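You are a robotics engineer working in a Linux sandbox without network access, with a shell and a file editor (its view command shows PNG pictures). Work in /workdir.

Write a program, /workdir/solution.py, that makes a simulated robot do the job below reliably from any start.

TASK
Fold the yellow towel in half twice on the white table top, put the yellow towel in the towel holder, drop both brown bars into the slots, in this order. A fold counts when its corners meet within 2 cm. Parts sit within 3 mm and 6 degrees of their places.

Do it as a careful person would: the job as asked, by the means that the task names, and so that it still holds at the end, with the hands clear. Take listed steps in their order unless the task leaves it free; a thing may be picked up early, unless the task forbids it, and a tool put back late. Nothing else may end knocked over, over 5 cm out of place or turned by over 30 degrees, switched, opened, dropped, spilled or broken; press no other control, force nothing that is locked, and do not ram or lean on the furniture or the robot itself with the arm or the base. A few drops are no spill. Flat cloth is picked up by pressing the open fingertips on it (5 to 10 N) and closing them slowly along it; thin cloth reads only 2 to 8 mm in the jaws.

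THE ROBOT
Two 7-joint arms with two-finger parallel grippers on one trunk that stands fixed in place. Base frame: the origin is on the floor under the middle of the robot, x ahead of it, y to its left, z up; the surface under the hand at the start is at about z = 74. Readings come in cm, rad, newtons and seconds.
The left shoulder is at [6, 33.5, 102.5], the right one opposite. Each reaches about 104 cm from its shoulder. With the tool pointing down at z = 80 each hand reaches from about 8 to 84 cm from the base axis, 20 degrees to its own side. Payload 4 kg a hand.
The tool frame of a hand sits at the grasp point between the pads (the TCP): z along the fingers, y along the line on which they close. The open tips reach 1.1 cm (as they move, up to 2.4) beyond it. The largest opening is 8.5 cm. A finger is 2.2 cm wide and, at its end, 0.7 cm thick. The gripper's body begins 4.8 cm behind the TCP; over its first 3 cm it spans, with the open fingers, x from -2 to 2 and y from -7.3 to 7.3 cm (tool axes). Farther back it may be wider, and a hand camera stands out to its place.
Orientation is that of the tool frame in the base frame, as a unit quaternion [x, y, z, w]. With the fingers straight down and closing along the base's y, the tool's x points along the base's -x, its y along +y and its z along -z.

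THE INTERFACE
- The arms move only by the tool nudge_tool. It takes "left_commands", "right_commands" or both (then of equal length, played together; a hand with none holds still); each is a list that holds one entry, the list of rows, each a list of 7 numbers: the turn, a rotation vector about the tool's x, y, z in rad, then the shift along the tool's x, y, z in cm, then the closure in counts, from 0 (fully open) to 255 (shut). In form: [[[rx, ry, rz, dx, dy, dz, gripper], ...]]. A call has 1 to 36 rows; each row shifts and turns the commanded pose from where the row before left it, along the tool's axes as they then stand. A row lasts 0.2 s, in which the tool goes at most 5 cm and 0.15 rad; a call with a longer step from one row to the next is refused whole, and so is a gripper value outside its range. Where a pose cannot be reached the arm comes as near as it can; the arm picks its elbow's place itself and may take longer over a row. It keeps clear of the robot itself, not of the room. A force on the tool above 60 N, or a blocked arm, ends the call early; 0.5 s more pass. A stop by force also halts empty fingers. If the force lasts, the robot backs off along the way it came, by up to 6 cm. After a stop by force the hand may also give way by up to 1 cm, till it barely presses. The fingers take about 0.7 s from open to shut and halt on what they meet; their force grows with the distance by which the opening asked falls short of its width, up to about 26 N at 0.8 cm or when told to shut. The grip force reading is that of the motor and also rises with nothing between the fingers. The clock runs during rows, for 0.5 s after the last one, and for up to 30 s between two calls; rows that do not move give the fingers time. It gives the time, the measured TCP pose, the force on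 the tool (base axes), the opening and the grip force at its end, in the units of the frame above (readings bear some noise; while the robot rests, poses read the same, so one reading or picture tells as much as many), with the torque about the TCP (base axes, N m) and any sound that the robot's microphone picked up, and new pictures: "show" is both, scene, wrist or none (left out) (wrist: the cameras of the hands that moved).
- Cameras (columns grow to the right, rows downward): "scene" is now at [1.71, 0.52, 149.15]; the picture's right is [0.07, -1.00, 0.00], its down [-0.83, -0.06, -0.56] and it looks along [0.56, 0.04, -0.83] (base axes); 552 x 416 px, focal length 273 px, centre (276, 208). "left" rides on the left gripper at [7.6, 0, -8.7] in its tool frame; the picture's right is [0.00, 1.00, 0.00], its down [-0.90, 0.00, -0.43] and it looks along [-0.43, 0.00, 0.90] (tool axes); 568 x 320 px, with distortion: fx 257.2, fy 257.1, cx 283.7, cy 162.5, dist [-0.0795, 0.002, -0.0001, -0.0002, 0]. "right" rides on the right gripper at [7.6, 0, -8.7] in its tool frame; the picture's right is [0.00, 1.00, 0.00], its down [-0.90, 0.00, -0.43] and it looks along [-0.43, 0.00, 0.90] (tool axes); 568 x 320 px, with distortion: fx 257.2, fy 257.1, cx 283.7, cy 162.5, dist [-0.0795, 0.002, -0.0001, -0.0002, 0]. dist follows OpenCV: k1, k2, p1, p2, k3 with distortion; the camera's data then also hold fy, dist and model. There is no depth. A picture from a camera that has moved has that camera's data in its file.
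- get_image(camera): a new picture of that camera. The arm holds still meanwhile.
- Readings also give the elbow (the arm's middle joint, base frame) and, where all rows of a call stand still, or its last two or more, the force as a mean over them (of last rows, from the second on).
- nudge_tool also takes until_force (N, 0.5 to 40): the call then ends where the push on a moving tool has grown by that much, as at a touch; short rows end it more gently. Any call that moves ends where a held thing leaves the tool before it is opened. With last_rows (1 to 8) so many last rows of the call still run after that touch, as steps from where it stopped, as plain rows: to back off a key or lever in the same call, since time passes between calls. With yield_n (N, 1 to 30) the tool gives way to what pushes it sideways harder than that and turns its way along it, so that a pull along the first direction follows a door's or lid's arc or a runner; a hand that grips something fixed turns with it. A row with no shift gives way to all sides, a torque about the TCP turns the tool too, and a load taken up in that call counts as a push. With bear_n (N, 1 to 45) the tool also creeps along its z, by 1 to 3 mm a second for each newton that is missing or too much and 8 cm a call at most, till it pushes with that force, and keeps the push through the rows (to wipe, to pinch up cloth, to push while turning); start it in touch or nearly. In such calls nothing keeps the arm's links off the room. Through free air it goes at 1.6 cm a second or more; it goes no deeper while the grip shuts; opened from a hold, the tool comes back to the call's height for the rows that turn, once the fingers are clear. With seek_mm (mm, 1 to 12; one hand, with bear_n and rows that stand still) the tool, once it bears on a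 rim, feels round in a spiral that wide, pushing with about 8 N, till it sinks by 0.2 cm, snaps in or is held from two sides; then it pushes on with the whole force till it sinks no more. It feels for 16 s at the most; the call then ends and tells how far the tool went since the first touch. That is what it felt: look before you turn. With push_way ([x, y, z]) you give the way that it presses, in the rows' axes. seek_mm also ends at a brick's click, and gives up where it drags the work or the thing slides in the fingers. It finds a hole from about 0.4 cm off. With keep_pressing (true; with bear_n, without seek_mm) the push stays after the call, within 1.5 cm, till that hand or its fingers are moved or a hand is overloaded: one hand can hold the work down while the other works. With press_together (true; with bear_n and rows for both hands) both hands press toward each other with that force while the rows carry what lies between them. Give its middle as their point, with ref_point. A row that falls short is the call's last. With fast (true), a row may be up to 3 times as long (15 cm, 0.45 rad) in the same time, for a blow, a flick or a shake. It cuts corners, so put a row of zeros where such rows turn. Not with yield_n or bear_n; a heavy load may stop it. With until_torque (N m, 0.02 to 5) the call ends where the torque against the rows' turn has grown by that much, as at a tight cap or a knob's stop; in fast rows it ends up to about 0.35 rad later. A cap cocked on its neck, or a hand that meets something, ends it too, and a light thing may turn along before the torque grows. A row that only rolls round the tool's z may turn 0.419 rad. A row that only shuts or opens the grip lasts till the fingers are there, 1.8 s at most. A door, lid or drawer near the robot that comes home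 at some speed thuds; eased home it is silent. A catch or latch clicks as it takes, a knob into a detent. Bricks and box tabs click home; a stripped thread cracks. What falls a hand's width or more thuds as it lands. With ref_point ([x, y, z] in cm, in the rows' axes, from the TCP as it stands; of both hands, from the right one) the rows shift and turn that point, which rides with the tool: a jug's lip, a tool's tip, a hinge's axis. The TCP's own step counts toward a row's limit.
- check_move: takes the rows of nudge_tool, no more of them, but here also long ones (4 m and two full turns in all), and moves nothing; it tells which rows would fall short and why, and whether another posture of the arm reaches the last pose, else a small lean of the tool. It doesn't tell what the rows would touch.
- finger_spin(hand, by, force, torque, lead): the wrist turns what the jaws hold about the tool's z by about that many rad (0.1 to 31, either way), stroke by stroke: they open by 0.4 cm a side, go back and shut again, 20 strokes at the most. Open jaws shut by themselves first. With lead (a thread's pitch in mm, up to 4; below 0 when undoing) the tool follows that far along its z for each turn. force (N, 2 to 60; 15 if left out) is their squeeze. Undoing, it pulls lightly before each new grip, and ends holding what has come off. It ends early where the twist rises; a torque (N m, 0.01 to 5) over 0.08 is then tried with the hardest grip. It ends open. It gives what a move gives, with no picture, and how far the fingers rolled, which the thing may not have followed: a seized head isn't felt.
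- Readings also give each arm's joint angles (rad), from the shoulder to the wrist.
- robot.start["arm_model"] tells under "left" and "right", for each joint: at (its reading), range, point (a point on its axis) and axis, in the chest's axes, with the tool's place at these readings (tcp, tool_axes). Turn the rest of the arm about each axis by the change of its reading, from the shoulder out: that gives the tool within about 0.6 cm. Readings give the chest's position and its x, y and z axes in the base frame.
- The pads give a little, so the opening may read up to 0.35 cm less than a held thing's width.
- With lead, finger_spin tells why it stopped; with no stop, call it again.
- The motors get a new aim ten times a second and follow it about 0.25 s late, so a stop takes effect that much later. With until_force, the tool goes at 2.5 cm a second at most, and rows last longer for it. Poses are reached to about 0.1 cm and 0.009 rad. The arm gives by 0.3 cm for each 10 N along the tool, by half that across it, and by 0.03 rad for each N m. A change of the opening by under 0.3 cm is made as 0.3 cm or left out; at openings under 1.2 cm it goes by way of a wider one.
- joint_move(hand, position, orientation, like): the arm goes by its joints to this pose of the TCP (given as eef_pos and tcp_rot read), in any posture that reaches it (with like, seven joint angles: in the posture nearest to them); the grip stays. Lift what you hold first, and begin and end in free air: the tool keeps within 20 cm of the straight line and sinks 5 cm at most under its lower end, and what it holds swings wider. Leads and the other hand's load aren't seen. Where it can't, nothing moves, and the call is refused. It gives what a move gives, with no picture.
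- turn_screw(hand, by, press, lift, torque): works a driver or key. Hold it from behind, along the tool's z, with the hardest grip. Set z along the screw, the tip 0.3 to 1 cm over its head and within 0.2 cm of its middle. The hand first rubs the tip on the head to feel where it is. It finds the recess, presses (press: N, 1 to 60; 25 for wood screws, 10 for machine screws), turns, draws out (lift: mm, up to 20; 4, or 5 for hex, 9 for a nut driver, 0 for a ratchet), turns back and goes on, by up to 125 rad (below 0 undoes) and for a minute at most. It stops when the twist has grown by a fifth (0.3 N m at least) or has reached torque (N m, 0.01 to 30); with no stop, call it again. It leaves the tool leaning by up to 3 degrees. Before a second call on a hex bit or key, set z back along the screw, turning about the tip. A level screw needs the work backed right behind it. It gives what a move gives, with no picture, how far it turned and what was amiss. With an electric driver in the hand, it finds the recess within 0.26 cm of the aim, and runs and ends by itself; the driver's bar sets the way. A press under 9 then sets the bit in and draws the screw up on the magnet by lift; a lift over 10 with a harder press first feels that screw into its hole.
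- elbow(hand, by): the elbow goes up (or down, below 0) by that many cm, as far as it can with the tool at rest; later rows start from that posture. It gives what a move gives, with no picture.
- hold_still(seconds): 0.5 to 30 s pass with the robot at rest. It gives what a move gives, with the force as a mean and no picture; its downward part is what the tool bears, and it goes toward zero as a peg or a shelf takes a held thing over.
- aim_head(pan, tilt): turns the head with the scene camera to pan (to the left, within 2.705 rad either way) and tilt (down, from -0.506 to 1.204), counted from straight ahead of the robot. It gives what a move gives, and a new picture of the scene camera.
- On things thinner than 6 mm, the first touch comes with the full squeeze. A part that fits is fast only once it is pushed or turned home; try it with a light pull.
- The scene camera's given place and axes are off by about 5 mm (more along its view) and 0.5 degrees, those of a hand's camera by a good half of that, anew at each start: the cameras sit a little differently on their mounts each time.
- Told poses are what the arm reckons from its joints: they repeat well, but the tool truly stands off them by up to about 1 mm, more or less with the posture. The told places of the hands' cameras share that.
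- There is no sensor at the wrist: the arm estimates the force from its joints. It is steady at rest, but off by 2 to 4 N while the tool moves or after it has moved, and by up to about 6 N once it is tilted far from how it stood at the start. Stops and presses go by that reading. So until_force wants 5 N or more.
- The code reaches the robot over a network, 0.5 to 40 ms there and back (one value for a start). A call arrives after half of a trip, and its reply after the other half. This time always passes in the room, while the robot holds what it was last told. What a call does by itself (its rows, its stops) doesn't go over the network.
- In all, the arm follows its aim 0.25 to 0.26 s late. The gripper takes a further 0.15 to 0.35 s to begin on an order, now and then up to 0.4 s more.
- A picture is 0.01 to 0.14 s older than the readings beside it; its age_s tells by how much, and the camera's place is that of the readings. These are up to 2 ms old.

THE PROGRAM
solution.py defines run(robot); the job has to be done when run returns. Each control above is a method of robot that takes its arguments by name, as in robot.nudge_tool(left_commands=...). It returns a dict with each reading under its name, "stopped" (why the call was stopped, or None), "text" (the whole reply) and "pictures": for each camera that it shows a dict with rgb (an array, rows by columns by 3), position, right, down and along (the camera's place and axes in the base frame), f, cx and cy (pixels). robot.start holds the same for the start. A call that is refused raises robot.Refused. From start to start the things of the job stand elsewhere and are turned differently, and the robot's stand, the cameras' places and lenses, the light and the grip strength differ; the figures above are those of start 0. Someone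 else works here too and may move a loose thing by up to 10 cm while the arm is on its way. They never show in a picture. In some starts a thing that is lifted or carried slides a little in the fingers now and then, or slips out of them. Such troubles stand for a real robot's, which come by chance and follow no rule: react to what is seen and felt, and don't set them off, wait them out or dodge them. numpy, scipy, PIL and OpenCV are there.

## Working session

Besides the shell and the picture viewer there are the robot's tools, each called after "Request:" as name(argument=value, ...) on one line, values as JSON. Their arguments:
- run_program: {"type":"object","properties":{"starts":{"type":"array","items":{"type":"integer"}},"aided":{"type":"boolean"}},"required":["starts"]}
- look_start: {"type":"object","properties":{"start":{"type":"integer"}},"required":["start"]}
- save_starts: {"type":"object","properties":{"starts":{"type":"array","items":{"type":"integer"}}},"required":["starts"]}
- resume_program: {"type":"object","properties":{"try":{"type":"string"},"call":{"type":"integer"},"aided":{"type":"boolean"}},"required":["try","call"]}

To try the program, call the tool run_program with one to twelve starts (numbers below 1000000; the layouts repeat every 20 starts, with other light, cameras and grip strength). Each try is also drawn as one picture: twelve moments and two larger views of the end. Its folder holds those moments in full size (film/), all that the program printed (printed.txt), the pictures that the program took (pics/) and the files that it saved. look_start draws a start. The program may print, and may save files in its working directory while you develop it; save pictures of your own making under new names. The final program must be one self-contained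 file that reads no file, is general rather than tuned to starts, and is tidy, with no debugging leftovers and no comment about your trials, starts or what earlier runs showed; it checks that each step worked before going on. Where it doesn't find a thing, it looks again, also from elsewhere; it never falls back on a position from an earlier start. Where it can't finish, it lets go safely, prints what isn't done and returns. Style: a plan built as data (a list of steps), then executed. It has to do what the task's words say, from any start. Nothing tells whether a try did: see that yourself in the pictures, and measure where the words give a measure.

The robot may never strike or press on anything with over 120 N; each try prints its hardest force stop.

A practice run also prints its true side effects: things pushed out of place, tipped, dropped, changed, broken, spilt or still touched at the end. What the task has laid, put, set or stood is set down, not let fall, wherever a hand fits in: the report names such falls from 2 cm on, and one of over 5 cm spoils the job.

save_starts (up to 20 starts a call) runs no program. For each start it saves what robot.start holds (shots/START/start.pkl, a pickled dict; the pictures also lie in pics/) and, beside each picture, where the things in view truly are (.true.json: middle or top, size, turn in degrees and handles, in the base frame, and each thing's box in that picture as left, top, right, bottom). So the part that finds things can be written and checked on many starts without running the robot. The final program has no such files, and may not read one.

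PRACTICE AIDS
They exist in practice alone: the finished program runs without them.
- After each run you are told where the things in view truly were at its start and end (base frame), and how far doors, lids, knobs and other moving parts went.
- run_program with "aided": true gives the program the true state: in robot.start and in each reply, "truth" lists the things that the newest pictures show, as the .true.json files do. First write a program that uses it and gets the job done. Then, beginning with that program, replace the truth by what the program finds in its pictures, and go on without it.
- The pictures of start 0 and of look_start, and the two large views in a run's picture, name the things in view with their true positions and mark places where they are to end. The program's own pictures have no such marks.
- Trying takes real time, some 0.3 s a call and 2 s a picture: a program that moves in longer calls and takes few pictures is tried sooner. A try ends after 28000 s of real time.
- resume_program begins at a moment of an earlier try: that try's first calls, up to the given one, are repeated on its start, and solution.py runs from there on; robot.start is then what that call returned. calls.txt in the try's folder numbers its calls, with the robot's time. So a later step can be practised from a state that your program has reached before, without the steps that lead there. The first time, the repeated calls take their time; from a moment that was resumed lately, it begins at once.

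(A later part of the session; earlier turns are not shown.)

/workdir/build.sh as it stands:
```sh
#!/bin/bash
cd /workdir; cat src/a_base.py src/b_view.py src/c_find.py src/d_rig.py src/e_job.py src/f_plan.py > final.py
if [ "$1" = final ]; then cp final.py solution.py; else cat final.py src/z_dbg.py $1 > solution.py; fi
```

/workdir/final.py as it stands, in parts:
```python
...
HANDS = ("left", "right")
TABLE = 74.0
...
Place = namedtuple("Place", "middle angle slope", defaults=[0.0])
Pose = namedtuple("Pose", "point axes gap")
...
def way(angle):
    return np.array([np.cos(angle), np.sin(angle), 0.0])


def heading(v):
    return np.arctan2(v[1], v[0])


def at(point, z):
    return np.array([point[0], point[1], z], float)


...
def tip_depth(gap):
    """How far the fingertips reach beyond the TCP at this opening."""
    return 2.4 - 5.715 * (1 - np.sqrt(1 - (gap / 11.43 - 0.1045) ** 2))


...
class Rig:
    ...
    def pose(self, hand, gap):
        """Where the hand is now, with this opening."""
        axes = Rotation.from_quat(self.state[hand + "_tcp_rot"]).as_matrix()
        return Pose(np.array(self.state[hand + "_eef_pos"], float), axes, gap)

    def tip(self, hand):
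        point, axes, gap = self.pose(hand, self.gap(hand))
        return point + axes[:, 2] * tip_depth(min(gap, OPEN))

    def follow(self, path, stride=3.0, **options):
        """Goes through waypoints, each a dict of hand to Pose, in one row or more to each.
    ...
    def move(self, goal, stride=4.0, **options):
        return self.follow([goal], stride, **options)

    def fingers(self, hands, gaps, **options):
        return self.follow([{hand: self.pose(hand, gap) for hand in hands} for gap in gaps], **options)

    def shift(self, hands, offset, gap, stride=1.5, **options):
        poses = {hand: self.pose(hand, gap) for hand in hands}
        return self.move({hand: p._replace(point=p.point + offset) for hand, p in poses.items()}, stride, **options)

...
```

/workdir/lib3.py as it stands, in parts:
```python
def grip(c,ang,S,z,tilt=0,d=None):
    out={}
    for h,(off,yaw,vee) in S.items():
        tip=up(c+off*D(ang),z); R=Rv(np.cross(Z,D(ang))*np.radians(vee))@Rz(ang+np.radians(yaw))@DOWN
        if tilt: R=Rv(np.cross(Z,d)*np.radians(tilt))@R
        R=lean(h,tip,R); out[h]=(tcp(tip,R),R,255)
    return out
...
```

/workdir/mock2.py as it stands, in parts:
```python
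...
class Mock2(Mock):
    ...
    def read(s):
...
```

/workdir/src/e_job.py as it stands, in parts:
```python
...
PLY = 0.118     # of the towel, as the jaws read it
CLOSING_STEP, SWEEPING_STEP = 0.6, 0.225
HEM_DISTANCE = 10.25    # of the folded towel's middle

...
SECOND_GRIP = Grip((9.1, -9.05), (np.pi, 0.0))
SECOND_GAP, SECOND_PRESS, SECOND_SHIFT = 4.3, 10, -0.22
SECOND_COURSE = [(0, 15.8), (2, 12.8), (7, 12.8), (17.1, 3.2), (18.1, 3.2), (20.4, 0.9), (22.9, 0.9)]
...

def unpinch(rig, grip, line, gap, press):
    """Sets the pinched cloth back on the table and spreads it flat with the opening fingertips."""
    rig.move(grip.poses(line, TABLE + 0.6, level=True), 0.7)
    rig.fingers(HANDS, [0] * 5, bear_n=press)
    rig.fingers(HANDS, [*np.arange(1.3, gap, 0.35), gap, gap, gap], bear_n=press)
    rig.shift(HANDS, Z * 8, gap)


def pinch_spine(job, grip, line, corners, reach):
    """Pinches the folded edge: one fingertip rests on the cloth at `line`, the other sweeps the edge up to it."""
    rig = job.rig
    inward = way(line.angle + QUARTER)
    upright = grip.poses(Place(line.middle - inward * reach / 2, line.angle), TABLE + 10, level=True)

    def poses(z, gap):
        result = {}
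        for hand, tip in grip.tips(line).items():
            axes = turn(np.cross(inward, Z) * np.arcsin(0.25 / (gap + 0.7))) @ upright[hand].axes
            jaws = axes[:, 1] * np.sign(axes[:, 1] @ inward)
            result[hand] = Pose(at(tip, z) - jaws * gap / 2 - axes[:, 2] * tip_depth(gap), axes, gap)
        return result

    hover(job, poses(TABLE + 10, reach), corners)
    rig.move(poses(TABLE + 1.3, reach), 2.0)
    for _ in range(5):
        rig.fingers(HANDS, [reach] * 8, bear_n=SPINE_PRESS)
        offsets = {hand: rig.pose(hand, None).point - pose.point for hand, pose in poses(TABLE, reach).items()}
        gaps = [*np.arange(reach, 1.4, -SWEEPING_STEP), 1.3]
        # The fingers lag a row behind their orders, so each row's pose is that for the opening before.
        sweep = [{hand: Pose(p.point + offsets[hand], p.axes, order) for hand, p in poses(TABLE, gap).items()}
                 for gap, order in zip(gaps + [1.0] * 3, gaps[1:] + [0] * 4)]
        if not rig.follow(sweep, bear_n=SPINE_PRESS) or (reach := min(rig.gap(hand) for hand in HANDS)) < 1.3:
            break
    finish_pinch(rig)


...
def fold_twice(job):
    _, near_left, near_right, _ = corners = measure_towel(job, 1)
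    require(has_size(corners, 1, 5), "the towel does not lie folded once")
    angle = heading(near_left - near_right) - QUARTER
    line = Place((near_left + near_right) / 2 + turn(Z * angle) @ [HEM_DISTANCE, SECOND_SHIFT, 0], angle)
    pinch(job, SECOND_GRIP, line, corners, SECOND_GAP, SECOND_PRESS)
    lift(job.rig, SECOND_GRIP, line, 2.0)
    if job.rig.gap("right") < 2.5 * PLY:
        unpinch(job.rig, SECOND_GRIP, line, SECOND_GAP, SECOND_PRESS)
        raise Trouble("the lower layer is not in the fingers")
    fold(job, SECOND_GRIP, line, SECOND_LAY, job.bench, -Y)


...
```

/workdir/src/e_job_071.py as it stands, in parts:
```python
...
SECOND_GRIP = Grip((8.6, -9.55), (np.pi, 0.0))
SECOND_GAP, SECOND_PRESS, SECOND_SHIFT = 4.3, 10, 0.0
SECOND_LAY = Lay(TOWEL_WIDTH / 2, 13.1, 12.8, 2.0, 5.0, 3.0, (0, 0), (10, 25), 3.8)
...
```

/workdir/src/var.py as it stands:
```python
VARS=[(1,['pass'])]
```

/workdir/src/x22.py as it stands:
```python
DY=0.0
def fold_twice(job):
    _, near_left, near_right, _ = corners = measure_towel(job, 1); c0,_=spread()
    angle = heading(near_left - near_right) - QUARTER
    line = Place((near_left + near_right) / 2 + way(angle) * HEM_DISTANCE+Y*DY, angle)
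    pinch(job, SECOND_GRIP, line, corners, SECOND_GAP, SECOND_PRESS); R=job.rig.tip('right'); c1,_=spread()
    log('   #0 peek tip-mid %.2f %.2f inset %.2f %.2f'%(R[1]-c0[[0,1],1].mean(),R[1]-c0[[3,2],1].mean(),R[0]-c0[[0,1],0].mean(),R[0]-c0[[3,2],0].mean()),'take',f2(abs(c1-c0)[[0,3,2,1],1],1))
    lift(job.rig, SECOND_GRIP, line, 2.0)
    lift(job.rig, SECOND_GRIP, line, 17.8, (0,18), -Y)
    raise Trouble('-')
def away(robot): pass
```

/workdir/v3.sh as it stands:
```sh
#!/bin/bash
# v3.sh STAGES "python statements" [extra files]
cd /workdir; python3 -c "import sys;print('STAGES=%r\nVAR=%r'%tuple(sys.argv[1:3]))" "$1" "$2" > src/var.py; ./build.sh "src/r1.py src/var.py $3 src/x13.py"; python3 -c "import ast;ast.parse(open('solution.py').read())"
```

```bash
cd /workdir && cat src/a_base.py src/d_rig.py && cat src/z_dbg.py src/x13.py && cat t34.py
```

```text
"""Folds the yellow towel twice, lays it in the towel holder and sets both bars into the holder's slots.

Lengths are in cm, angles in rad, places in the robot's base frame.
"""
from collections import namedtuple
from contextlib import suppress
from functools import cached_property, partial

import cv2
import numpy as np
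from scipy.ndimage import gaussian_filter, gaussian_filter1d, maximum_filter1d
from scipy.optimize import least_squares
from scipy.spatial.transform import Rotation

X, Y, Z = np.eye(3)
QUARTER = np.pi / 2
HANDS = ("left", "right")

TABLE = 74.0
TOWEL_WIDTH, TOWEL_LENGTH = 30.0, 42.0
HOLDER_SIZE = (30.6, 23.6)
HOLDER_FLOOR, HOLDER_RIM, SLOT_BOTTOM, SLOT_TOP = TABLE + 0.8, TABLE + 3.0, TABLE + 4.0, TABLE + 6.0
SLOT_OFFSET = 6.0
BAR_LENGTH, BAR_WIDTH, BAR_HEIGHT = 24.2, 1.8, 2.0

Place = namedtuple("Place", "middle angle slope", defaults=[0.0])
Pose = namedtuple("Pose", "point axes gap")


class Trouble(Exception):
    """Something did not come out as planned."""


def require(condition, complaint):
    if not condition:
        raise Trouble(complaint)


# ---------------------------------------------------------------- geometry

def unit(v):
    return v / np.linalg.norm(v)


def turn(vector):
    return cv2.Rodrigues(np.asarray(vector, float))[0]


def turn_between(axes, goal):
    return Rotation.from_matrix(axes.T @ goal).as_rotvec()


def way(angle):
    return np.array([np.cos(angle), np.sin(angle), 0.0])


def heading(v):
    return np.arctan2(v[1], v[0])


def at(point, z):
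    return np.array([point[0], point[1], z], float)


def apart(a, b):
    return np.hypot(a[0] - b[0], a[1] - b[1])


def steps(count):
    return np.linspace(0, 1, count + 1)[1:]


def eased(count):
    return (1 - np.cos(np.pi * steps(count))) / 2


def blend(a, b, share):
    return a + (b - a) * share


# ---------------------------------------------------------------- moving the arms

DOWN = np.diag([-1.0, 1.0, -1.0])
SHOULDER = {"left": np.array([6.0, 33.5, 102.5]), "right": np.array([6.0, -33.5, 102.5])}
# The left elbow leans in, away from the wall, except where it must make room for the right arm.
SWIVEL = {"left": np.radians(-22), "right": np.radians(-30)}
SWIVEL_OUT = np.radians(30)
WRIST_TO_TIP, WRIST_REACH = 33.35, 71.0
OPEN = 8.5


def tip_depth(gap):
    """How far the fingertips reach beyond the TCP at this opening."""
    return 2.4 - 5.715 * (1 - np.sqrt(1 - (gap / 11.43 - 0.1045) ** 2))


def tip_pose(hand, tip, yaw, gap, tilt=np.zeros(3), level=False):
    """Fingers down with their tips at a point, leaning as far as the reach needs.

    With `level` the hand leans only about the jaws' line, so that both fingertips stay at one height.
    """
    upright = turn(tilt) @ turn(Z * yaw) @ DOWN
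    about = unit(np.cross(upright[:, 2], tip - SHOULDER[hand]))
    if level:
        about = upright[:, 1] * np.sign(upright[:, 1] @ about)
    for lean in np.radians(np.arange(0, 60, 0.25)):
        axes = turn(about * lean) @ upright
        if np.linalg.norm(tip - WRIST_TO_TIP * axes[:, 2] - SHOULDER[hand]) <= WRIST_REACH:
            break
    return Pose(tip - axes[:, 2] * tip_depth(gap), axes, gap)


class Arm:
    """The kinematics of one arm, used to choose its posture."""

    def __init__(self, model, chest):
        self.zero, self.limits = np.array(model["at"]), np.array(model["range"])
        self.pivots, self.tcp = np.array(model["point"]) + chest, np.array(model["tcp"]) + chest
        self.joint_axes, self.tool_axes = np.array(model["axis"]), np.array(model["tool_axes"]).T

    def forward(self, joints):
        """The TCP, the tool's axes and the elbow's swivel about the line from shoulder to wrist."""
        axes, shift, pivots = np.eye(3), np.zeros(3), []
        for axis, pivot, angle in zip(self.joint_axes, self.pivots, joints - self.zero):
            pivots.append(axes @ pivot + shift)
            joint = turn(unit(axis) * angle)
            shift, axes = axes @ (pivot - joint @ pivot) + shift, axes @ joint
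        line, elbow = unit(pivots[5] - pivots[1]), pivots[3] - pivots[1]
        left = unit(np.cross(Z, line))
        return axes @ self.tcp + shift, axes @ self.tool_axes, np.arctan2(elbow @ left, elbow @ np.cross(line, left))

    def joints_for(self, pose, swivel, guess):
        def misfit(joints):
            point, axes, now = self.forward(joints)
            return np.r_[point - pose.point, 30 * turn_between(axes, pose.axes), 10 * (now - swivel)]

        low, high = self.limits.T
        return least_squares(misfit, np.clip(guess, low + 0.05, high - 0.05), bounds=(low + 0.01, high - 0.01)).x


class Rig:
    """The robot's controls, in terms of poses in the base frame."""

    def __init__(self, robot):
        self.robot, self.state = robot, robot.start
        self.arms = {h: Arm(robot.start["arm_model"][h], np.array(robot.start["chest position"])) for h in HANDS}
        self.mounts = {camera: np.zeros(6) for camera in (*HANDS, "scene")}

    def gap(self, hand):
        return self.state[hand + "_finger_gap"]

    def pose(self, hand, gap):
        """Where the hand is now, with this opening."""
        axes = Rotation.from_quat(self.state[hand + "_tcp_rot"]).as_matrix()
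        return Pose(np.array(self.state[hand + "_eef_pos"], float), axes, gap)

    def tip(self, hand):
        point, axes, gap = self.pose(hand, self.gap(hand))
        return point + axes[:, 2] * tip_depth(min(gap, OPEN))

    def follow(self, path, stride=3.0, **options):
        """Goes through waypoints, each a dict of hand to Pose, in one row or more to each.

        Returns True if a move by feel ended early.
        """
        now = {hand: self.pose(hand, None) for hand in path[0]}
        rows = []
        for goal in path:
            legs = {h: (goal[h].point - now[h].point, turn_between(now[h].axes, goal[h].axes)) for h in now}
            longest = max(max(np.linalg.norm(s) / stride, np.linalg.norm(t) / 0.12) for s, t in legs.values())
            count = max(1, int(np.ceil(longest)))
            rows += [{h: Pose(now[h].point + s * share, now[h].axes @ turn(t * share), goal[h].gap)
                      for h, (s, t) in legs.items()} for share in steps(count)]
            now = goal
        for first in range(0, len(rows), 36):
            part = rows[first:first + 36]
            self.state = self.robot.nudge_tool(**{h + "_commands": [self.commands(h, part)] for h in now}, **options)
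            stopped = self.state["stopped"]
            if stopped and options:
                return True
            require(not stopped, stopped)
            require(options or all(np.linalg.norm(self.pose(h, None).point - part[-1][h].point) < 1.5 for h in now),
                    "a hand fell short of its pose")
        return False

    def commands(self, hand, rows):
        commands, before = [], self.pose(hand, None)
        for pose in (row[hand] for row in rows):
            closure = np.clip(255 * (1 - pose.gap / OPEN), 0, 255)
            command = np.r_[turn_between(before.axes, pose.axes), (pose.point - before.point) @ before.axes, closure]
            commands.append(np.round(command, 5).tolist())
            before = pose
        return commands

    def move(self, goal, stride=4.0, **options):
        return self.follow([goal], stride, **options)

    def fingers(self, hands, gaps, **options):
        return self.follow([{hand: self.pose(hand, gap) for hand in hands} for gap in gaps], **options)

    def shift(self, hands, offset, gap, stride=1.5, **options):
        poses = {hand: self.pose(hand, gap) for hand in hands}
        return self.move({hand: p._replace(point=p.point + offset) for hand, p in poses.items()}, stride, **options)

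    def seat(self, hand, tip, yaw, gap=OPEN, swivel=None):
        """Goes through free air to a pose, in the posture with the elbow up and the wrist wound to `yaw`."""
        pose = tip_pose(hand, tip, yaw, gap)
        bearing, side = heading(tip - SHOULDER[hand]), np.sign(SHOULDER[hand][1])
        guess = [-side * bearing, 0.8, 0, 1.2, 0, 1.1, np.pi - side * (yaw - bearing)]
        self.state = self.robot.joint_move(
            hand=hand, position=pose.point.tolist(), orientation=Rotation.from_matrix(pose.axes).as_quat().tolist(),
            like=self.arms[hand].joints_for(pose, swivel or SWIVEL[hand], guess).tolist())
        require(not self.state["stopped"], self.state["stopped"])
        if abs(self.gap(hand) - gap) > 1:
            self.fingers([hand], [gap])

    def raise_elbow(self, hand):
        try:
            self.state = self.robot.elbow(hand=hand, by=15)
        except self.robot.Refused:
            pass

    def look(self, camera):
        self.state = self.robot.hold_still(seconds=0.5)
        return View(self.robot.get_image(camera=camera)["pictures"][camera], self.mounts[camera])


# ---- debug wrapper
import pickle, sys, traceback
LOG=open('log.txt','w'); HIST=[]; TR={}; NP=[0]; TAG=['']
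def log(*a): _print(*a,file=LOG,flush=True)
def f2(v,n=2): return str(np.round(np.array(v,float),n).tolist()).replace(' ','')
class Spy:
    def __init__(s,r): s.r=r; s.start=r.start; s.Refused=r.Refused; s.n=0; s.note(r.start)
    def note(s,r):
        if r.get('pictures') and r.get('truth'):
            seen={}
            for t in r['truth']:
                if 'centre' in t: seen.setdefault(t['name'],{})[tuple(t['centre'])]=t
            TR.update({k:list(v.values()) for k,v in seen.items()})
    def __getattr__(s,name):
        def call(**k):
            r=getattr(s.r,name)(**k); s.n+=1; s.note(r)
            HIST.append(dict(n=s.n,tag=TAG[0],name=name,kw={a:b for a,b in k.items()},r={a:b for a,b in r.items() if a!='pictures'},pic={c:{a:b for a,b in p.items() if a!='rgb'} for c,p in (r.get('pictures') or {}).items()}))
            if r.get('stopped'): log('   #%d STOP'%s.n,r['stopped'][:110])
            for l in r.get('text','').split('\n'):
                if 'out of reach' in l: log('   #%d'%s.n,l[:150])
            return r
        return call
def wrap(name,after):
    f=globals()[name]
    def g(*a,**k):
        r=f(*a,**k)
        try: after(r,*a,**k)
        except Exception as e: log('   dbg error',name,repr(e))
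        return r
    globals()[name]=g
def spread():
    c=np.array(TR['yellow towel'][0]['own_corners']); return c,np.linalg.norm(c[:,None]-c[None],axis=2)
def _towel(r,job,*a):
    c,d=spread(); o=np.array(TR['yellow towel'][0]['corners'])
    log(' #%d towel'%SPY.n,'sides',f2(side_lengths(r),1),'mid-err',f2((r.mean(0)-o.mean(0))[:2],1),'own',f2(c[[3,2,1]]-c[0],1),'F1 %.1f %.1f M %.1f'%(d[0,3],d[1,2],d.max()),'top',TR['yellow towel'][0]['top_z'])
def _holder(r,job,*a):
    t=TR['towel holder'][0]; r=job.holder
    log(' #%d holder'%SPY.n,f2((r.middle-t['centre'])[:2]),'%.2f'%np.degrees(r.angle),t['yaw'],f2(t['centre'][:2],1))
def _bar(r,job,hand,g):
    b,rolled=r; t=min(TR['holder bar'],key=lambda t:apart(t['centre'],b.middle))
    log(' #%d bar'%SPY.n,hand,f2(np.array(t['centre'])-at(job.holder.middle,0),1),'err',f2(b.middle+Z-t['centre']),'%.1f'%((np.degrees(b.angle)-t['yaw']+90)%180-90),'slope %.0f'%np.degrees(b.slope),'tilt',t['tilt'],'ROLLED'*int(rolled))
def _cloth(r,rig,*a):
    rig.robot.get_image(camera='right'); log('   #%d gaps'%SPY.n,rig.gap('left'),rig.gap('right'),rig.state['left_grasp_force'],rig.state['right_grasp_force'])
def _stowed(r,job):
    c,d=spread(); log(' #%d stowed'%SPY.n,r,'M %.1f'%d.max(),'mid',f2((np.array(TR['yellow towel'][0]['centre'])-TR['towel holder'][0]['centre'])[:2],1),'top',TR['yellow towel'][0]['top_z'])
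def _hang(r,rig,*a):
    rig.robot.get_image(camera='right'); c,d=spread(); log('   #%d hang'%SPY.n,f2(c[[3,2,1]]-c[0],1),'gaps',rig.gap('left'),rig.gap('right'),rig.state['left_grasp_force'],rig.state['right_grasp_force'])
wrap('lift',_hang)
wrap('measure_towel',_towel); wrap('look_at_holder',_holder); wrap('line_up',_holder); wrap('locate_bar',_bar); wrap('finish_pinch',_cloth); wrap('stowed',_stowed)
PLAN=[s._replace(check=stowed) if s.name.startswith('put') else s for s in PLAN]
_run=run; _attempt=attempt
def attempt(job,step):
    TAG[0]=step.name; log('#%d t=%.0f'%(SPY.n,job.rig.state['t']),step.name); ok=_attempt(job,step)
    if step.action is survey and ok: m=job.rig.mounts['left']; log('  mount',f2(np.degrees(m[:3])),f2(m[3:])); _holder(0,job)
    pickle.dump(HIST,open('hist.pkl','wb')); return ok
_print=print
def print(*a): log('  PRINT',*a); _print(*a)
def run(robot):
    global SPY
    SPY=Spy(robot)
    try: _run(SPY)
    except Exception: log(traceback.format_exc()); raise
    finally:
        pickle.dump(HIST,open('hist.pkl','wb'))
        away(robot)
def away(robot):
    try:
        r=Rig(robot); r.state=robot.hold_still(seconds=0.5); r.seat('right',np.array([30,-65.,100]),-QUARTER); r.seat('right',np.array([3,-78.,92]),-QUARTER)
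        robot.get_image(camera='right'); robot.aim_head(pan=2.0,tilt=-0.4)
    except Exception as e: log('end',e)
def peek(rig,w):
    rig.robot.get_image(camera='right'); c,d=spread(); log('   #%d'%SPY.n,w,f2(c[[3,2,1]]-c[0],1),'top',TR['yellow towel'][0]['top_z'],'g',rig.gap('left'),rig.gap('right'))
_release=release
def release(rig,opening):
    peek(rig,'end'); _release(rig,opening)
def run(robot):
    job,name=resumed(robot); log('VAR',STAGES,VAR); exec(VAR,globals())
    try:
        if '1' in STAGES: TAG[0]='fold'; fold_once(job)
        if '2' in STAGES: TAG[0]='fold again'; fold_twice(job)
        if '3' in STAGES: TAG[0]='put'; stow_towel(job); stowed(job)
        else: measure_towel(job,int(max(STAGES)))
    except (Trouble,robot.Refused) as e: log('trouble',e)
    pickle.dump(HIST,open('hist.pkl','wb')); away(robot)
# F1 outcome versus F2 pinch
import sys,glob,re,pickle,numpy as np
from t14 import tw,tip
rows=[]
for d in sorted(glob.glob('runs/*_start*')):
    if d[5:8] not in sys.argv[1:]: continue
    try: L=open(d+'/log.txt').read(); H=pickle.load(open(d+'/hist.pkl','rb'))
    except: continue
    if 'fold the towel in half again' not in L: continue
    a,b=L.split('fold the towel in half again',1)
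    h=re.findall(r'hang (\S+) gaps (\S+) (\S+)',a); t=re.findall(r'own (\S+) F1 (\S+) (\S+) M \S+ top (\S+)',a); g=re.findall(r'#(\d+) hang (\S+) gaps (\S+) (\S+)',b)
    if not(h and t and g): continue
    n=int(g[0][0]); c0=[tw(x['r']) for x in H[:n-4] if x['pic'] and tw(x['r']) is not None][-1]; c1=tw(H[n-1]['r'])
    p=[x for x in H[:n] if x['kw'].get('bear_n')][-1]['r']; R=tip(p,'right')[0]; Lf=tip(p,'left')[0]
    rows.append((float(g[0][3]),'%s dx %.1f %.1f dy %4.1f %4.1f top %s | tip-mid y top %5.2f low %5.2f inset top %.2f low %.2f | take %s g %s %s'%(d[5:].replace('start','').ljust(8),c0[3,0]-c0[0,0],c0[2,0]-c0[1,0],c0[3,1]-c0[0,1],c0[2,1]-c0[1,1],t[-1][3],R[1]-c0[[0,1],1].mean(),R[1]-c0[[3,2],1].mean(),R[0]-c0[[0,1],0].mean(),R[0]-c0[[3,2],0].mean(),np.round(abs(c1-c0)[[0,3,2,1],1],1),g[0][2],g[0][3])))
for r in sorted(rows): print(r[1])
```

```bash
cd /workdir && python3 t34.py 071 083 090 2>&1 | cut -c1-170 | tail -50; ls runs | tail -30 | tr '\n' ' '
```

```text
083_140  dx 0.6 1.2 dy -0.4  0.0 top 75.7 | tip-mid y top  0.11 low  0.31 inset top 1.48 low 0.58 | take [2.1 1.5 1.2 1.3] g 0.28 0.24
083_158  dx 0.5 1.2 dy -0.5  0.2 top 75.6 | tip-mid y top  0.10 low  0.25 inset top 1.44 low 0.59 | take [1.9 1.1 1.  1.4] g 0.28 0.24
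090_165  dx 0.4 0.5 dy -0.1  0.3 top 75.3 | tip-mid y top -0.05 low -0.15 inset top 1.46 low 1.01 | take [2.6 2.4 1.3 1.3] g 0.33 0.24
090_166  dx 0.4 0.5 dy  0.0  0.3 top 75.1 | tip-mid y top  0.02 low -0.13 inset top 1.31 low 0.86 | take [2.3 2.1 1.4 1.4] g 0.27 0.27
071_96   dx 0.3 0.5 dy  0.0  0.4 top 75.2 | tip-mid y top  0.30 low  0.10 inset top 1.37 low 0.97 | take [2.  1.8 1.5 1.6] g 0.2 0.28
071_100  dx 0.9 0.7 dy -0.1  0.4 top 75.5 | tip-mid y top  0.09 low -0.06 inset top 1.43 low 0.63 | take [2.1 1.9 1.2 1.4] g 0.4 0.35
083_159  dx 0.3 0.5 dy  0.0  0.4 top 75.3 | tip-mid y top  0.14 low -0.06 inset top 1.11 low 0.71 | take [1.9 1.7 1.6 1.7] g 0.35 0.35
090_170  dx 0.4 0.5 dy  0.0  0.3 top 75.2 | tip-mid y top -0.13 low -0.28 inset top 1.38 low 0.93 | take [2.3 2.3 1.1 1.2] g 0.43 0.36
090_174  dx 0.4 0.4 dy  0.0  0.3 top 75.1 | tip-mid y top  0.00 low -0.15 inset top 1.46 low 1.06 | take [2.2 2.1 1.3 1.3] g 0.52 0.36
090_178  dx 0.3 0.7 dy -0.1  0.4 top 75.3 | tip-mid y top  0.09 low -0.06 inset top 1.47 low 0.97 | take [2.3 2.1 1.2 1.3] g 0.29 0.36
090_177  dx 0.3 0.4 dy -0.1  0.4 top 75.3 | tip-mid y top  0.08 low -0.07 inset top 1.38 low 1.03 | take [2.2 2.  1.2 1.4] g 0.37 0.37
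071_99   dx 0.4 0.5 dy  0.0  0.4 top 75.2 | tip-mid y top  0.13 low -0.07 inset top 1.50 low 1.05 | take [1.7 1.6 1.7 1.9] g 0.35 0.39
071_103  dx 0.3 0.4 dy -0.2  0.3 top 75.1 | tip-mid y top  0.02 low -0.03 inset top 1.36 low 1.01 | take [2.1 1.9 1.2 1.3] g 0.43 0.4
071_92   dx 0.4 0.3 dy  0.0  0.3 top 75.2 | tip-mid y top  0.21 low  0.06 inset top 1.35 low 1.00 | take [2.1 2.  1.3 1.3] g 0.48 0.4
071_95   dx 0.3 0.4 dy  0.0  0.4 top 75.2 | tip-mid y top  0.25 low  0.05 inset top 1.40 low 1.05 | take [1.9 1.9 1.4 1.5] g 0.47 0.4
071_97   dx 0.5 0.4 dy  0.0  0.3 top 75.3 | tip-mid y top  0.29 low  0.14 inset top 1.33 low 0.88 | take [1.9 1.8 1.5 1.5] g 0.4 0.4
083_143  dx 0.5 0.4 dy -0.1  0.4 top 75.2 | tip-mid y top  0.25 low  0.10 inset top 1.33 low 0.88 | take [2.2 2.  1.2 1.3] g 0.48 0.4
090_176  dx 0.4 0.3 dy -0.1  0.4 top 75.7 | tip-mid y top  0.12 low -0.03 inset top 1.50 low 1.15 | take [2.2 2.  1.3 1.4] g 0.48 0.4
071_94   dx 0.5 0.5 dy -0.1  0.4 top 75.1 | tip-mid y top  0.04 low -0.11 inset top 1.49 low 0.99 | take [2.4 2.2 1.1 1.2] g 0.41 0.43
090_168  dx 0.4 0.5 dy -0.1  0.4 top 75.3 | tip-mid y top  0.08 low -0.07 inset top 1.68 low 1.23 | take [2.1 2.  1.4 1.4] g 0.35 0.43
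071_93   dx 0.7 0.5 dy -0.1  0.3 top 75.3 | tip-mid y top  0.04 low -0.06 inset top 1.47 low 0.87 | take [2.  1.9 1.5 1.6] g 0.36 0.44
083_144  dx 0.5 0.7 dy -0.1  0.3 top 75.3 | tip-mid y top  0.17 low  0.07 inset top 1.51 low 0.91 | take [1.8 1.6 1.6 1.6] g 0.32 0.44
083_151  dx 0.5 0.3 dy  0.0  0.3 top 75.2 | tip-mid y top  0.10 low -0.05 inset top 1.22 low 0.82 | take [2.2 2.1 1.2 1.2] g 0.49 0.45
071_101  dx 0.3 0.5 dy -0.1  0.4 top 75.2 | tip-mid y top  0.10 low -0.05 inset top 1.40 low 1.00 | take [1.9 1.7 1.5 1.7] g 0.32 0.48
071_98   dx 0.3 0.7 dy -0.2  0.4 top 75.3 | tip-mid y top  0.16 low  0.06 inset top 1.39 low 0.89 | take [2.6 2.2 1.4 1.5] g 0.36 0.48
083_145  dx 0.4 0.4 dy  0.0  0.4 top 75.1 | tip-mid y top  0.20 low -0.00 inset top 1.43 low 1.03 | take [2.  1.9 1.3 1.4] g 0.32 0.48
083_147  dx 0.6 0.4 dy  0.0  0.3 top 75.3 | tip-mid y top  0.15 low  0.00 inset top 1.39 low 0.89 | take [1.8 1.7 1.6 1.7] g 0.48 0.48
083_152  dx 0.3 0.4 dy -0.1  0.3 top 75.2 | tip-mid y top  0.13 low  0.03 inset top 1.24 low 0.89 | take [1.9 1.7 1.5 1.5] g 0.36 0.48
090_173  dx 0.3 0.5 dy -0.1  0.3 top 75.2 | tip-mid y top  0.03 low -0.07 inset top 1.30 low 0.90 | take [2.2 2.1 1.1 1.2] g 0.48 0.48
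071_102  dx 0.5 0.5 dy  0.0  0.4 top 75.2 | tip-mid y top  0.24 low  0.04 inset top 1.39 low 0.89 | take [2.1 1.9 1.4 1.5] g 0.23 0.49
090_169  dx 0.3 0.6 dy -0.1  0.3 top 75.2 | tip-mid y top -0.12 low -0.22 inset top 1.46 low 1.01 | take [2.3 2.1 1.1 1.2] g 0.23 0.49
083_141  dx 0.3 0.5 dy -0.1  0.4 top 75.3 | tip-mid y top  0.22 low  0.07 inset top 1.36 low 0.96 | take [1.8 1.6 1.6 1.7] g 0.43 0.52
090_160  dx 0.5 0.4 dy  0.0  0.2 top 75.2 | tip-mid y top -0.01 low -0.11 inset top 1.57 low 1.12 | take [1.9 1.8 1.4 1.5] g 0.46 0.57
090_162  dx 0.4 0.4 dy  0.0  0.5 top 75.2 | tip-mid y top -0.03 low -0.28 inset top 1.47 low 1.07 | take [2.4 2.3 0.8 1.1] g 0.51 0.61
081_start125 082_start111 083_start140 083_start141 083_start143 083_start144 083_start145 083_start147 083_start151 083_start152 083_start158 083_start159 084_start140 085_start158 086_start158 087_start140 088_start158 089_start158 090_start160 090_start162 090_start165 090_start166 090_start168 090_start169 090_start170 090_start173 090_start174 090_start176 090_start177 090_start178 
```

```bash
cd /workdir && head -20 runs/090_start165/log.txt | cut -c1-160; head -16 runs/090_start166/log.txt | cut -c1-160; python3 mkres2.py 090_165:43 090_166:43 > src/r1.py; cat src/r1.py | cut -c1-200; ./v3.sh 2 "DY=0.1" src/x22.py
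```

```text
VAR pass
#0 t=0 find the holder
 #6 holder [0.26,-0.04] 0.01 -90.0 [49.0,40.5]
  mount [0.22,0.1,-0.13] [0.21,0.17,0.1]
 #18 holder [0.02,0.03] 0.03 -90.0 [49.0,40.5]
#18 t=26 fold the towel in half
 #24 towel sides [28.4,41.8,30.2,41.6] mid-err [-0.0,-0.1] own [[0.1,-41.7,0.0],[-29.2,-41.4,0.0],[-29.2,0.0,0.0]] F1 41.7 41.4 M 51.0 top 75.0
   #32 gaps 0.35 0.33 2.7 2.9
   #34 hang [[-0.3,-0.7,0.0],[-29.6,-0.3,0.3],[-29.8,-0.2,0.3]] gaps 0.24 0.29 26.1 2.5
 #44 towel sides [20.3,29.7,20.8,29.5] mid-err [-0.0,-0.1] own [[0.4,-0.1,-0.1],[0.3,-29.7,-0.1],[-0.2,-30.0,0.1]] F1 0.4 0.6 M 30.0 top 75.3
#44 t=91 fold the towel in half again
 #48 towel sides [20.3,29.7,20.7,29.6] mid-err [-0.0,-0.1] own [[0.4,-0.1,-0.1],[0.3,-29.7,-0.1],[-0.2,-30.0,0.1]] F1 0.4 0.6 M 30.0 top 75.3
   #56 gaps 0.48 0.48 4.3 5.2
   #58 hang [[0.5,0.1,-0.1],[0.9,-25.8,-0.1],[0.5,-26.1,0.1]] gaps 0.33 0.24 25.7 26.4
  PRINT fold the towel in half again: the lower layer is not in the fingers
 #72 towel sides [20.7,28.1,20.5,29.3] mid-err [0.3,-0.0] own [[0.5,0.0,-0.1],[-0.2,-28.1,-0.1],[-0.6,-28.4,0.1]] F1 0.5 0.5 M 28.4 top 75.4
 #76 towel sides [20.8,28.3,20.7,29.5] mid-err [0.2,-0.1] own [[0.5,0.0,-0.1],[-0.2,-28.1,-0.1],[-0.6,-28.4,0.1]] F1 0.5 0.5 M 28.4 top 75.4
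   #84 gaps 0.64 0.29 3.8 26.0
   #86 hang [[0.5,0.2,-0.1],[0.7,-25.9,-0.1],[0.5,-26.3,0.1]] gaps 0.64 0.24 4.2 25.3
  PRINT fold the towel in half again: the lower layer is not in the fingers
VAR pass
#0 t=0 find the holder
 #6 holder [-0.44,-0.21] 0.12 -90.0 [49.0,35.5]
  mount [-0.03,0.18,-0.0] [-0.08,0.03,0.72]
 #18 holder [-0.1,0.06] 0.10 -90.0 [49.0,35.5]
#18 t=25 fold the towel in half
 #24 towel sides [28.5,41.8,30.1,41.6] mid-err [-0.2,-0.0] own [[-0.1,-41.7,0.0],[-29.4,-41.4,0.0],[-29.3,0.0,0.0]] F1 41.7 41.4 M 50.9 top 75.0
   #32 gaps 0.27 0.27 8.7 4.9
   #34 hang [[-0.2,-0.4,0.0],[-29.5,0.6,0.3],[-29.9,0.8,0.2]] gaps 0.24 0.27 8.5 4.5
 #44 towel sides [20.5,29.7,20.6,29.7] mid-err [-0.2,0.0] own [[0.4,0.0,-0.1],[0.6,-29.6,-0.1],[0.1,-29.9,0.1]] F1 0.4 0.6 M 29.9 top 75.1
#44 t=91 fold the towel in half again
 #48 towel sides [20.4,29.8,20.6,29.6] mid-err [-0.2,0.1] own [[0.4,0.0,-0.1],[0.6,-29.6,-0.1],[0.1,-29.9,0.1]] F1 0.4 0.6 M 29.9 top 75.1
   #56 gaps 0.33 0.33 7.2 8.5
   #58 hang [[0.4,0.2,-0.1],[0.7,-25.9,-0.1],[0.4,-26.2,0.1]] gaps 0.27 0.27 5.9 8.2
  PRINT fold the towel in half again: the lower layer is not in the fingers
 #72 towel sides [20.6,28.8,20.4,27.7] mid-err [-0.3,0.1] own [[0.3,-0.2,-0.2],[-0.3,-28.6,-0.2],[-0.7,-29.1,0.0]] F1 0.4 0.7 M 29.1 top 75.4
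ARM={'left': {'at': [-0.06318, 0.40527, -0.49951, 1.37776, 0.19164, 1.40639, 2.70735], 'range': [[-3.05433, 3.05433], [-2.19911, 2.19911], [-3.05433, 3.05433], [0.03491, 2.53073], [-3.05433, 3.05433],
CHEST=[-0.02, -0.01, 102.49]
STATES={'090_165:43': ([55.48, 13.02, 96.12, 91.3], [0.00384, 0.00175, -0.00227, 0.21, 0.17, 0.1], [49.0, 40.5], 0.03, [49.3, 9.9, 74.2]), '090_166:43': ([55.52, 8.03, 96.04, 91.1], [-0.00052, 0.00314
def resumed(robot):
    global SPY
    robot.start.setdefault('arm_model',ARM); robot.start.setdefault('chest position',CHEST)
    SPY=Spy(robot); job=Job(SPY)
    name=min(STATES,key=lambda k:np.linalg.norm(np.array(STATES[k][0][:3])-robot.start['left_eef_pos'])); _,m,h,a,t=STATES[name]
    job.rig.mounts['left']=np.array(m); job.holder=Place(at(h,TABLE),np.radians(a)); job.towel=at(t,TABLE)
    job.bench=at(job.holder.middle+[np.clip(50-h[0],-1.5,7),-30.5,0],TABLE); log(name); return job,name
```

Request:
resume_program(try="090_start165", call=43, aided=true)

```text
start 165: the program ran to its end; ended at 114 s after 16 calls; force stops 0; side effects: yellow towel is still touched; picture: runs/091_start165/film.png
truly, at the start (base frame, cm): yellow towel middle [50.0, 3.5, 74.1], its own corners [[64.6, 24.3, 74.1], [35.4, 24.3, 74.1], [35.4, -17.1, 74.1], [64.7, -17.4, 74.1]], 99% lying open; white table top top [63.5, -16.5, 74.0], turned 90.0 degrees; towel holder top [49.0, 40.5, 74.8], turned 90.0 degrees; holder bar middle [42.3, -20.3, 75.0], turned -175.0 degrees; holder bar middle [54.1, -27.3, 75.0], turned -167.0 degrees; towel holder middle [49.0, 40.5, 77.0], turned -90.0 degrees; teal mailer left inner wall middle [43.5, -38.8, 74.1], turned to 0.0 degrees (shut 90.0, open 0.0); teal mailer left wall top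 middle [43.5, -41.7, 74.1], turned to 0.0 degrees (shut 90.0, open 0.0); teal mailer left back ear middle [51.4, -45.4, 74.1], turned to 0.0 degrees (shut 90.0, open 0.0); teal mailer left outer wall middle [43.5, -44.7, 74.1], turned to -0.0 degrees (shut 90.0, open 0.0); teal mailer left lid wing middle [59.6, -46.6, 74.1], turned to 0.0 degrees (shut 90.0, open 0.0)
truly, at the end (base frame, cm): yellow towel middle [49.0, 10.0, 85.5], its own corners [[38.8, 10.5, 78.9], [39.1, 9.4, 78.5], [39.3, 9.6, 78.4], [39.0, 10.2, 78.8]], 7% lying open; white table top top [63.5, -16.5, 74.0], turned 90.0 degrees; towel holder top [49.0, 40.5, 74.8], turned 90.0 degrees; holder bar middle [42.3, -20.3, 75.0], turned -175.0 degrees; holder bar middle [54.1, -27.3, 75.0], turned -167.0 degrees; towel holder middle [49.0, 40.5, 77.0], turned -90.0 degrees
truly, parts that move: teal mailer left inner wall turns from 90 (shut) to 0 (open) degrees: 0 at the start, 0 to 0 on the way, 0 at the end; teal mailer left wall top turns from 90 (shut) to 0 (open) degrees: 0 at the start, 0 to 0 on the way, 0 at the end; teal mailer left back ear turns from 90 (shut) to 0 (open) degrees: 0 at the start, 0 to 0 on the way, 0 at the end; teal mailer left outer wall turns from 90 (shut) to 0 (open) degrees: -0 at the start, -0 to -0 on the way, -0 at the end; teal mailer left lid wing turns from 90 (shut) to 0 (open) degrees: 0 at the start, 0 to 0 on the way, 0 at the end; teal mailer front wall turns from 90 (shut) to 0 (open) degrees: 0 at the start, 0 to 0 on the way, 0 at the end; teal mailer right outer wall turns from 90 (shut) to 0 (open) degrees: -0 at the start, -0 to -0 on the way, -0 at the end; teal mailer left front ear turns from 90 (shut) to 0 (open) degrees: -0 at the start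, -0 to -0 on the way, -0 at the end
```

Request:
resume_program(try="090_start166", call=43, aided=true)

```text
start 166: the program ran to its end; ended at 115 s after 16 calls; force stops 0; side effects: yellow towel is still touched; picture: runs/092_start166/film.png
truly, at the start (base frame, cm): yellow towel middle [50.0, -1.5, 74.1], its own corners [[64.7, 19.3, 74.1], [35.4, 19.3, 74.1], [35.3, -22.1, 74.1], [64.6, -22.4, 74.1]], 99% lying open; white table top top [63.5, -21.5, 74.0], turned 90.0 degrees; towel holder top [49.0, 35.5, 74.8], turned 90.0 degrees; holder bar middle [43.8, -25.8, 75.0], turned 174.0 degrees; holder bar middle [51.7, -37.4, 75.0], turned 157.0 degrees; towel holder middle [49.0, 35.5, 77.0], turned -90.0 degrees; teal mailer left inner wall middle [43.5, -43.8, 74.1], turned to 0.0 degrees (shut 90.0, open 0.0); teal mailer left wall top middle [43.5, -46.8, 74.1], turned to 0.0 degrees (shut 90.0, open 0.0); teal mailer left outer wall middle [43.5, -49.7, 74.1], turned to -0.0 degrees (shut 90.0, open 0.0); teal mailer left back ear middle [51.4, -50.4, 74.1], turned to 0.0 degrees (shut 90.0, open 0.0); teal mailer left front ear middle [35.6, -50.4, 74.1], turned to -0.0 degrees (shut 90.0, open 0.0); teal mailer left lid wing middle [59.6, -51.6, 74.1], turned to 0.0 degrees (shut 90.0, open 0.0)
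truly, at the end (base frame, cm): yellow towel middle [49.1, 5.6, 85.7], its own corners [[38.9, 6.8, 79.1], [39.0, 4.1, 78.6], [39.5, 4.6, 78.5], [39.3, 6.7, 78.7]], 7% lying open; white table top top [63.5, -21.5, 74.0], turned 90.0 degrees; towel holder top [49.0, 35.5, 74.8], turned 90.0 degrees; holder bar middle [43.8, -25.8, 75.0], turned 174.0 degrees; holder bar middle [51.7, -37.4, 75.0], turned 157.0 degrees; towel holder middle [49.0, 35.5, 77.0], turned -90.0 degrees
truly, parts that move: teal mailer left inner wall turns from 90 (shut) to 0 (open) degrees: 0 at the start, 0 to 0 on the way, 0 at the end; teal mailer left wall top turns from 90 (shut) to 0 (open) degrees: 0 at the start, 0 to 0 on the way, 0 at the end; teal mailer left outer wall turns from 90 (shut) to 0 (open) degrees: -0 at the start, -0 to -0 on the way, -0 at the end; teal mailer left back ear turns from 90 (shut) to 0 (open) degrees: 0 at the start, 0 to 0 on the way, 0 at the end; teal mailer left front ear turns from 90 (shut) to 0 (open) degrees: -0 at the start, -0 to -0 on the way, -0 at the end; teal mailer left lid wing turns from 90 (shut) to 0 (open) degrees: 0 at the start, 0 to 0 on the way, 0 at the end; teal mailer front wall turns from 90 (shut) to 0 (open) degrees: 0 at the start, 0 to 0 on the way, 0 at the end; teal mailer right front ear turns from 90 (shut) to 0 (open) degrees: -0 at the start, -0 to -0 on the way, -0 at the end
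```

```bash
cd /workdir && for d in $(ls -d runs/* | tail -2); do echo $d; cut -c1-150 $d/log.txt; done
```

```text
runs/091_start165
090_165:43
VAR 2 DY=0.1
 #4 towel sides [20.4,29.7,20.7,29.5] mid-err [0.0,-0.1] own [[0.4,-0.1,-0.1],[0.3,-29.7,-0.1],[-0.2,-30.0,0.1]] F1 0.4 0.6 M 30.0 top 75.3
   #12 gaps 0.53 0.4 5.9 26.0
   #0 peek tip-mid 0.20 0.10 inset 1.48 1.03 take [1.6,1.4,1.8,1.8]
   #14 hang [[0.4,0.1,-0.1],[0.9,-26.2,-0.1],[0.5,-26.5,0.1]] gaps 0.48 0.4 5.9 25.5
   #16 hang [[0.2,-0.3,-0.1],[0.5,-0.9,-0.5],[0.3,-1.1,-0.4]] gaps 0.48 0.4 5.0 26.1
trouble -
runs/092_start166
090_166:43
VAR 2 DY=0.1
 #4 towel sides [20.4,29.7,20.6,29.7] mid-err [-0.2,0.1] own [[0.4,0.0,-0.1],[0.6,-29.6,-0.1],[0.1,-29.9,0.1]] F1 0.4 0.6 M 29.9 top 75.1
   #12 gaps 0.36 0.36 12.1 39.8
   #0 peek tip-mid 0.33 0.18 inset 1.33 0.88 take [1.6,1.4,1.9,2.0]
   #14 hang [[0.4,0.1,-0.1],[0.9,-26.0,-0.1],[0.6,-26.4,0.1]] gaps 0.36 0.36 12.1 39.5
   #16 hang [[0.4,-0.2,-0.3],[0.7,-1.9,-0.6],[0.2,-2.4,-0.5]] gaps 0.36 0.36 11.6 39.9
trouble -
```

```bash
cd /workdir && python3 - <<'E'
import re
s=open('src/e_job.py').read()
old=s[s.index('def unpinch('):s.index('def pinch_spine(')]
new='''def unpinch(rig, grip, line, press):
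    """Sets the pinched cloth back on the table and strokes it flat with the opening fingertips."""
    rig.move(grip.poses(line, TABLE + 0.6, level=True), 0.7)
    rig.fingers(HANDS, [0] * 5, bear_n=press)
    poses, gaps = {hand: rig.pose(hand, None) for hand in HANDS}, np.arange(1.3, STROKE_GAP, STROKING_STEP)
    rig.follow([{hand: Pose(point + axes[:, 2] * (tip_depth(gaps[0]) - tip_depth(gap)), axes, order)
                 for hand, (point, axes, _) in poses.items()}
                for gap, order in zip(np.pad(gaps, (1, 2), "edge"), np.pad(gaps, (0, 3), "edge"))], bear_n=press)
    rig.shift(HANDS, Z * 8, gaps[-1])


'''
s=s.replace(old,new).replace("CLOSING_STEP, SWEEPING_STEP = 0.6, 0.225\n","CLOSING_STEP, SWEEPING_STEP, STROKING_STEP = 0.6, 0.225, 0.35\nSTROKE_GAP = 7.4\n")
s=s.replace("unpinch(job.rig, SECOND_GRIP, line, SECOND_GAP, SECOND_PRESS)","unpinch(job.rig, SECOND_GRIP, line, SECOND_PRESS)")
s=s.replace("SECOND_GAP, SECOND_PRESS, SECOND_SHIFT = 4.3, 10, -0.22","SECOND_GAP, SECOND_PRESS, SECOND_SHIFT = 4.3, 10, 0.0")
open('src/e_job.py','w').write(s)
E
cat > src/x23.py <<'E'
_ft=fold_twice
def fold_twice(job):
    rig=job.rig; L,R=rig.tip('left'),rig.tip('right'); a=heading(L-R)
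    line=Place(at(R+way(a)*9.05,TABLE),a)
    unpinch(rig,SECOND_GRIP,line,SECOND_PRESS)
    _ft(job)
E
grep -n "hang\|PRINT" runs/083_start140/log.txt runs/083_start158/log.txt runs/071_start96/log.txt | cut -c1-150 | head -20; cat mkres2.py
```

```text
runs/083_start140/log.txt:11:   #34 hang [[-0.5,-0.1,0.1],[-29.9,0.8,0.9],[-29.8,1.0,0.5]] gaps 0.28 0.24 10.5 23.9
runs/083_start140/log.txt:20:   #58 hang [[0.7,0.2,-0.1],[1.9,-26.7,-0.1],[1.0,-26.6,-0.1]] gaps 0.28 0.24 6.3 23.4
runs/083_start140/log.txt:23:  PRINT fold the towel in half again: the lower layer is not in the fingers
runs/083_start140/log.txt:31:   #86 hang [[0.7,0.1,-0.1],[1.5,-25.9,-0.1],[0.3,-25.2,-0.1]] gaps 0.28 0.8 3.2 15.4
runs/083_start140/log.txt:32:   #88 hang [[15.9,7.3,-4.5],[9.8,-6.7,-4.4],[-0.8,-3.7,1.9]] gaps 0.28 0.76 3.4 14.5
runs/083_start140/log.txt:35:  PRINT fold the towel in half again: the towel does not lie folded once
runs/083_start140/log.txt:37:  PRINT Not done: fold the towel in half again; put the towel in the holder
runs/083_start158/log.txt:9:   #38 hang [[-0.5,-0.5,0.0],[-29.8,3.3,0.7],[-29.6,3.6,0.3]] gaps 0.28 0.2 7.3 41.7
runs/083_start158/log.txt:14:   #62 hang [[0.6,0.3,-0.2],[1.6,-26.9,-0.2],[0.6,-26.7,-0.2]] gaps 0.28 0.24 4.5 17.3
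runs/083_start158/log.txt:15:  PRINT fold the towel in half again: the lower layer is not in the fingers
runs/083_start158/log.txt:19:   #90 hang [[0.6,0.3,-0.2],[0.7,-26.9,-0.2],[-0.3,-26.6,-0.2]] gaps 0.32 0.28 41.9 9.9
runs/083_start158/log.txt:20:  PRINT fold the towel in half again: the lower layer is not in the fingers
runs/083_start158/log.txt:24:   #118 hang [[0.6,0.2,-0.1],[0.8,-26.9,-0.1],[0.0,-26.6,0.0]] gaps 0.44 0.28 13.1 6.7
runs/083_start158/log.txt:25:  PRINT fold the towel in half again: the lower layer is not in the fingers
runs/083_start158/log.txt:27:  PRINT Not done: fold the towel in half again; put the towel in the holder
runs/071_start96/log.txt:8:   #34 hang [[-0.3,-0.2,0.0],[-29.6,0.4,0.2],[-29.9,0.6,0.2]] gaps 0.28 0.28 8.2 11.5
runs/071_start96/log.txt:13:   #58 hang [[0.5,0.2,-0.1],[0.7,-26.0,-0.1],[0.4,-26.3,0.1]] gaps 0.2 0.28 44.1 7.2
runs/071_start96/log.txt:14:  PRINT fold the towel in half again: the lower layer is not in the fingers
runs/071_start96/log.txt:18:   #86 hang [[0.5,0.1,-0.1],[-0.5,-25.9,-0.1],[-0.7,-26.6,0.1]] gaps 0.28 0.39 6.6 9.9
runs/071_start96/log.txt:19:   #88 hang [[0.9,-0.4,-0.4],[0.8,-1.0,-0.3],[0.3,-1.7,0.0]] gaps 0.28 0.39 6.8 9.9
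# mkres2.py run_start:call ... -> header with resumed(robot) that restores the job's knowledge
import sys,pickle,re,numpy as np
S=pickle.load(open('shots/0/start.pkl','rb')); T={}
for a in sys.argv[1:]:
    name,n=a.split(':'); r,s=name.split('_'); d=f'runs/{r}_start{s}'; H=pickle.load(open(d+'/hist.pkl','rb')); h=H[int(n)-1]; L=open(d+'/log.txt').read()
    mt=re.search(r'mount (\[.*?\]) (\[.*?\])',L); ho=re.findall(r'holder \[.*?\] (\S+) \S+ (\[.*?\])',L)[-1]
    tw=[t for x in H[:int(n)] for t in x['r'].get('truth',[]) if t['name']=='yellow towel' and 'centre' in t][-1]
    T[a]=(list(h['r']['left_eef_pos'])+[h['r']['t']],np.r_[np.radians(eval(mt[1])),eval(mt[2])].round(5).tolist(),eval(ho[1]),float(ho[0]),tw['centre'])
print('ARM=%r\nCHEST=%r\nSTATES=%r'%(S['arm_model'],S['chest position'],T))
print('''def resumed(robot):
    global SPY
    robot.start.setdefault('arm_model',ARM); robot.start.setdefault('chest position',CHEST)
    SPY=Spy(robot); job=Job(SPY)
    name=min(STATES,key=lambda k:np.linalg.norm(np.array(STATES[k][0][:3])-robot.start['left_eef_pos'])); _,m,h,a,t=STATES[name]
    job.rig.mounts['left']=np.array(m); job.holder=Place(at(h,TABLE),np.radians(a)); job.towel=at(t,TABLE)
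    job.bench=at(job.holder.middle+[np.clip(50-h[0],-1.5,7),-30.5,0],TABLE); log(name); return job,name
''')
```

```bash
cd /workdir && python3 mkres2.py 090_165:58 090_166:58 083_140:58 083_158:62 > src/r1.py; ./v3.sh 2 "pass" src/x23.py; grep STATES= src/r1.py | cut -c1-700
```

```text
Traceback (most recent call last):
  File "/workdir/mkres2.py", line 8, in <module>
    T[a]=(list(h['r']['left_eef_pos'])+[h['r']['t']],np.r_[np.radians(eval(mt[1])),eval(mt[2])].round(5).tolist(),eval(ho[1]),float(ho[0]),tw['centre'])
               ~~~~~~^^^^^^^^^^^^^^^^
KeyError: 'left_eef_pos'
```

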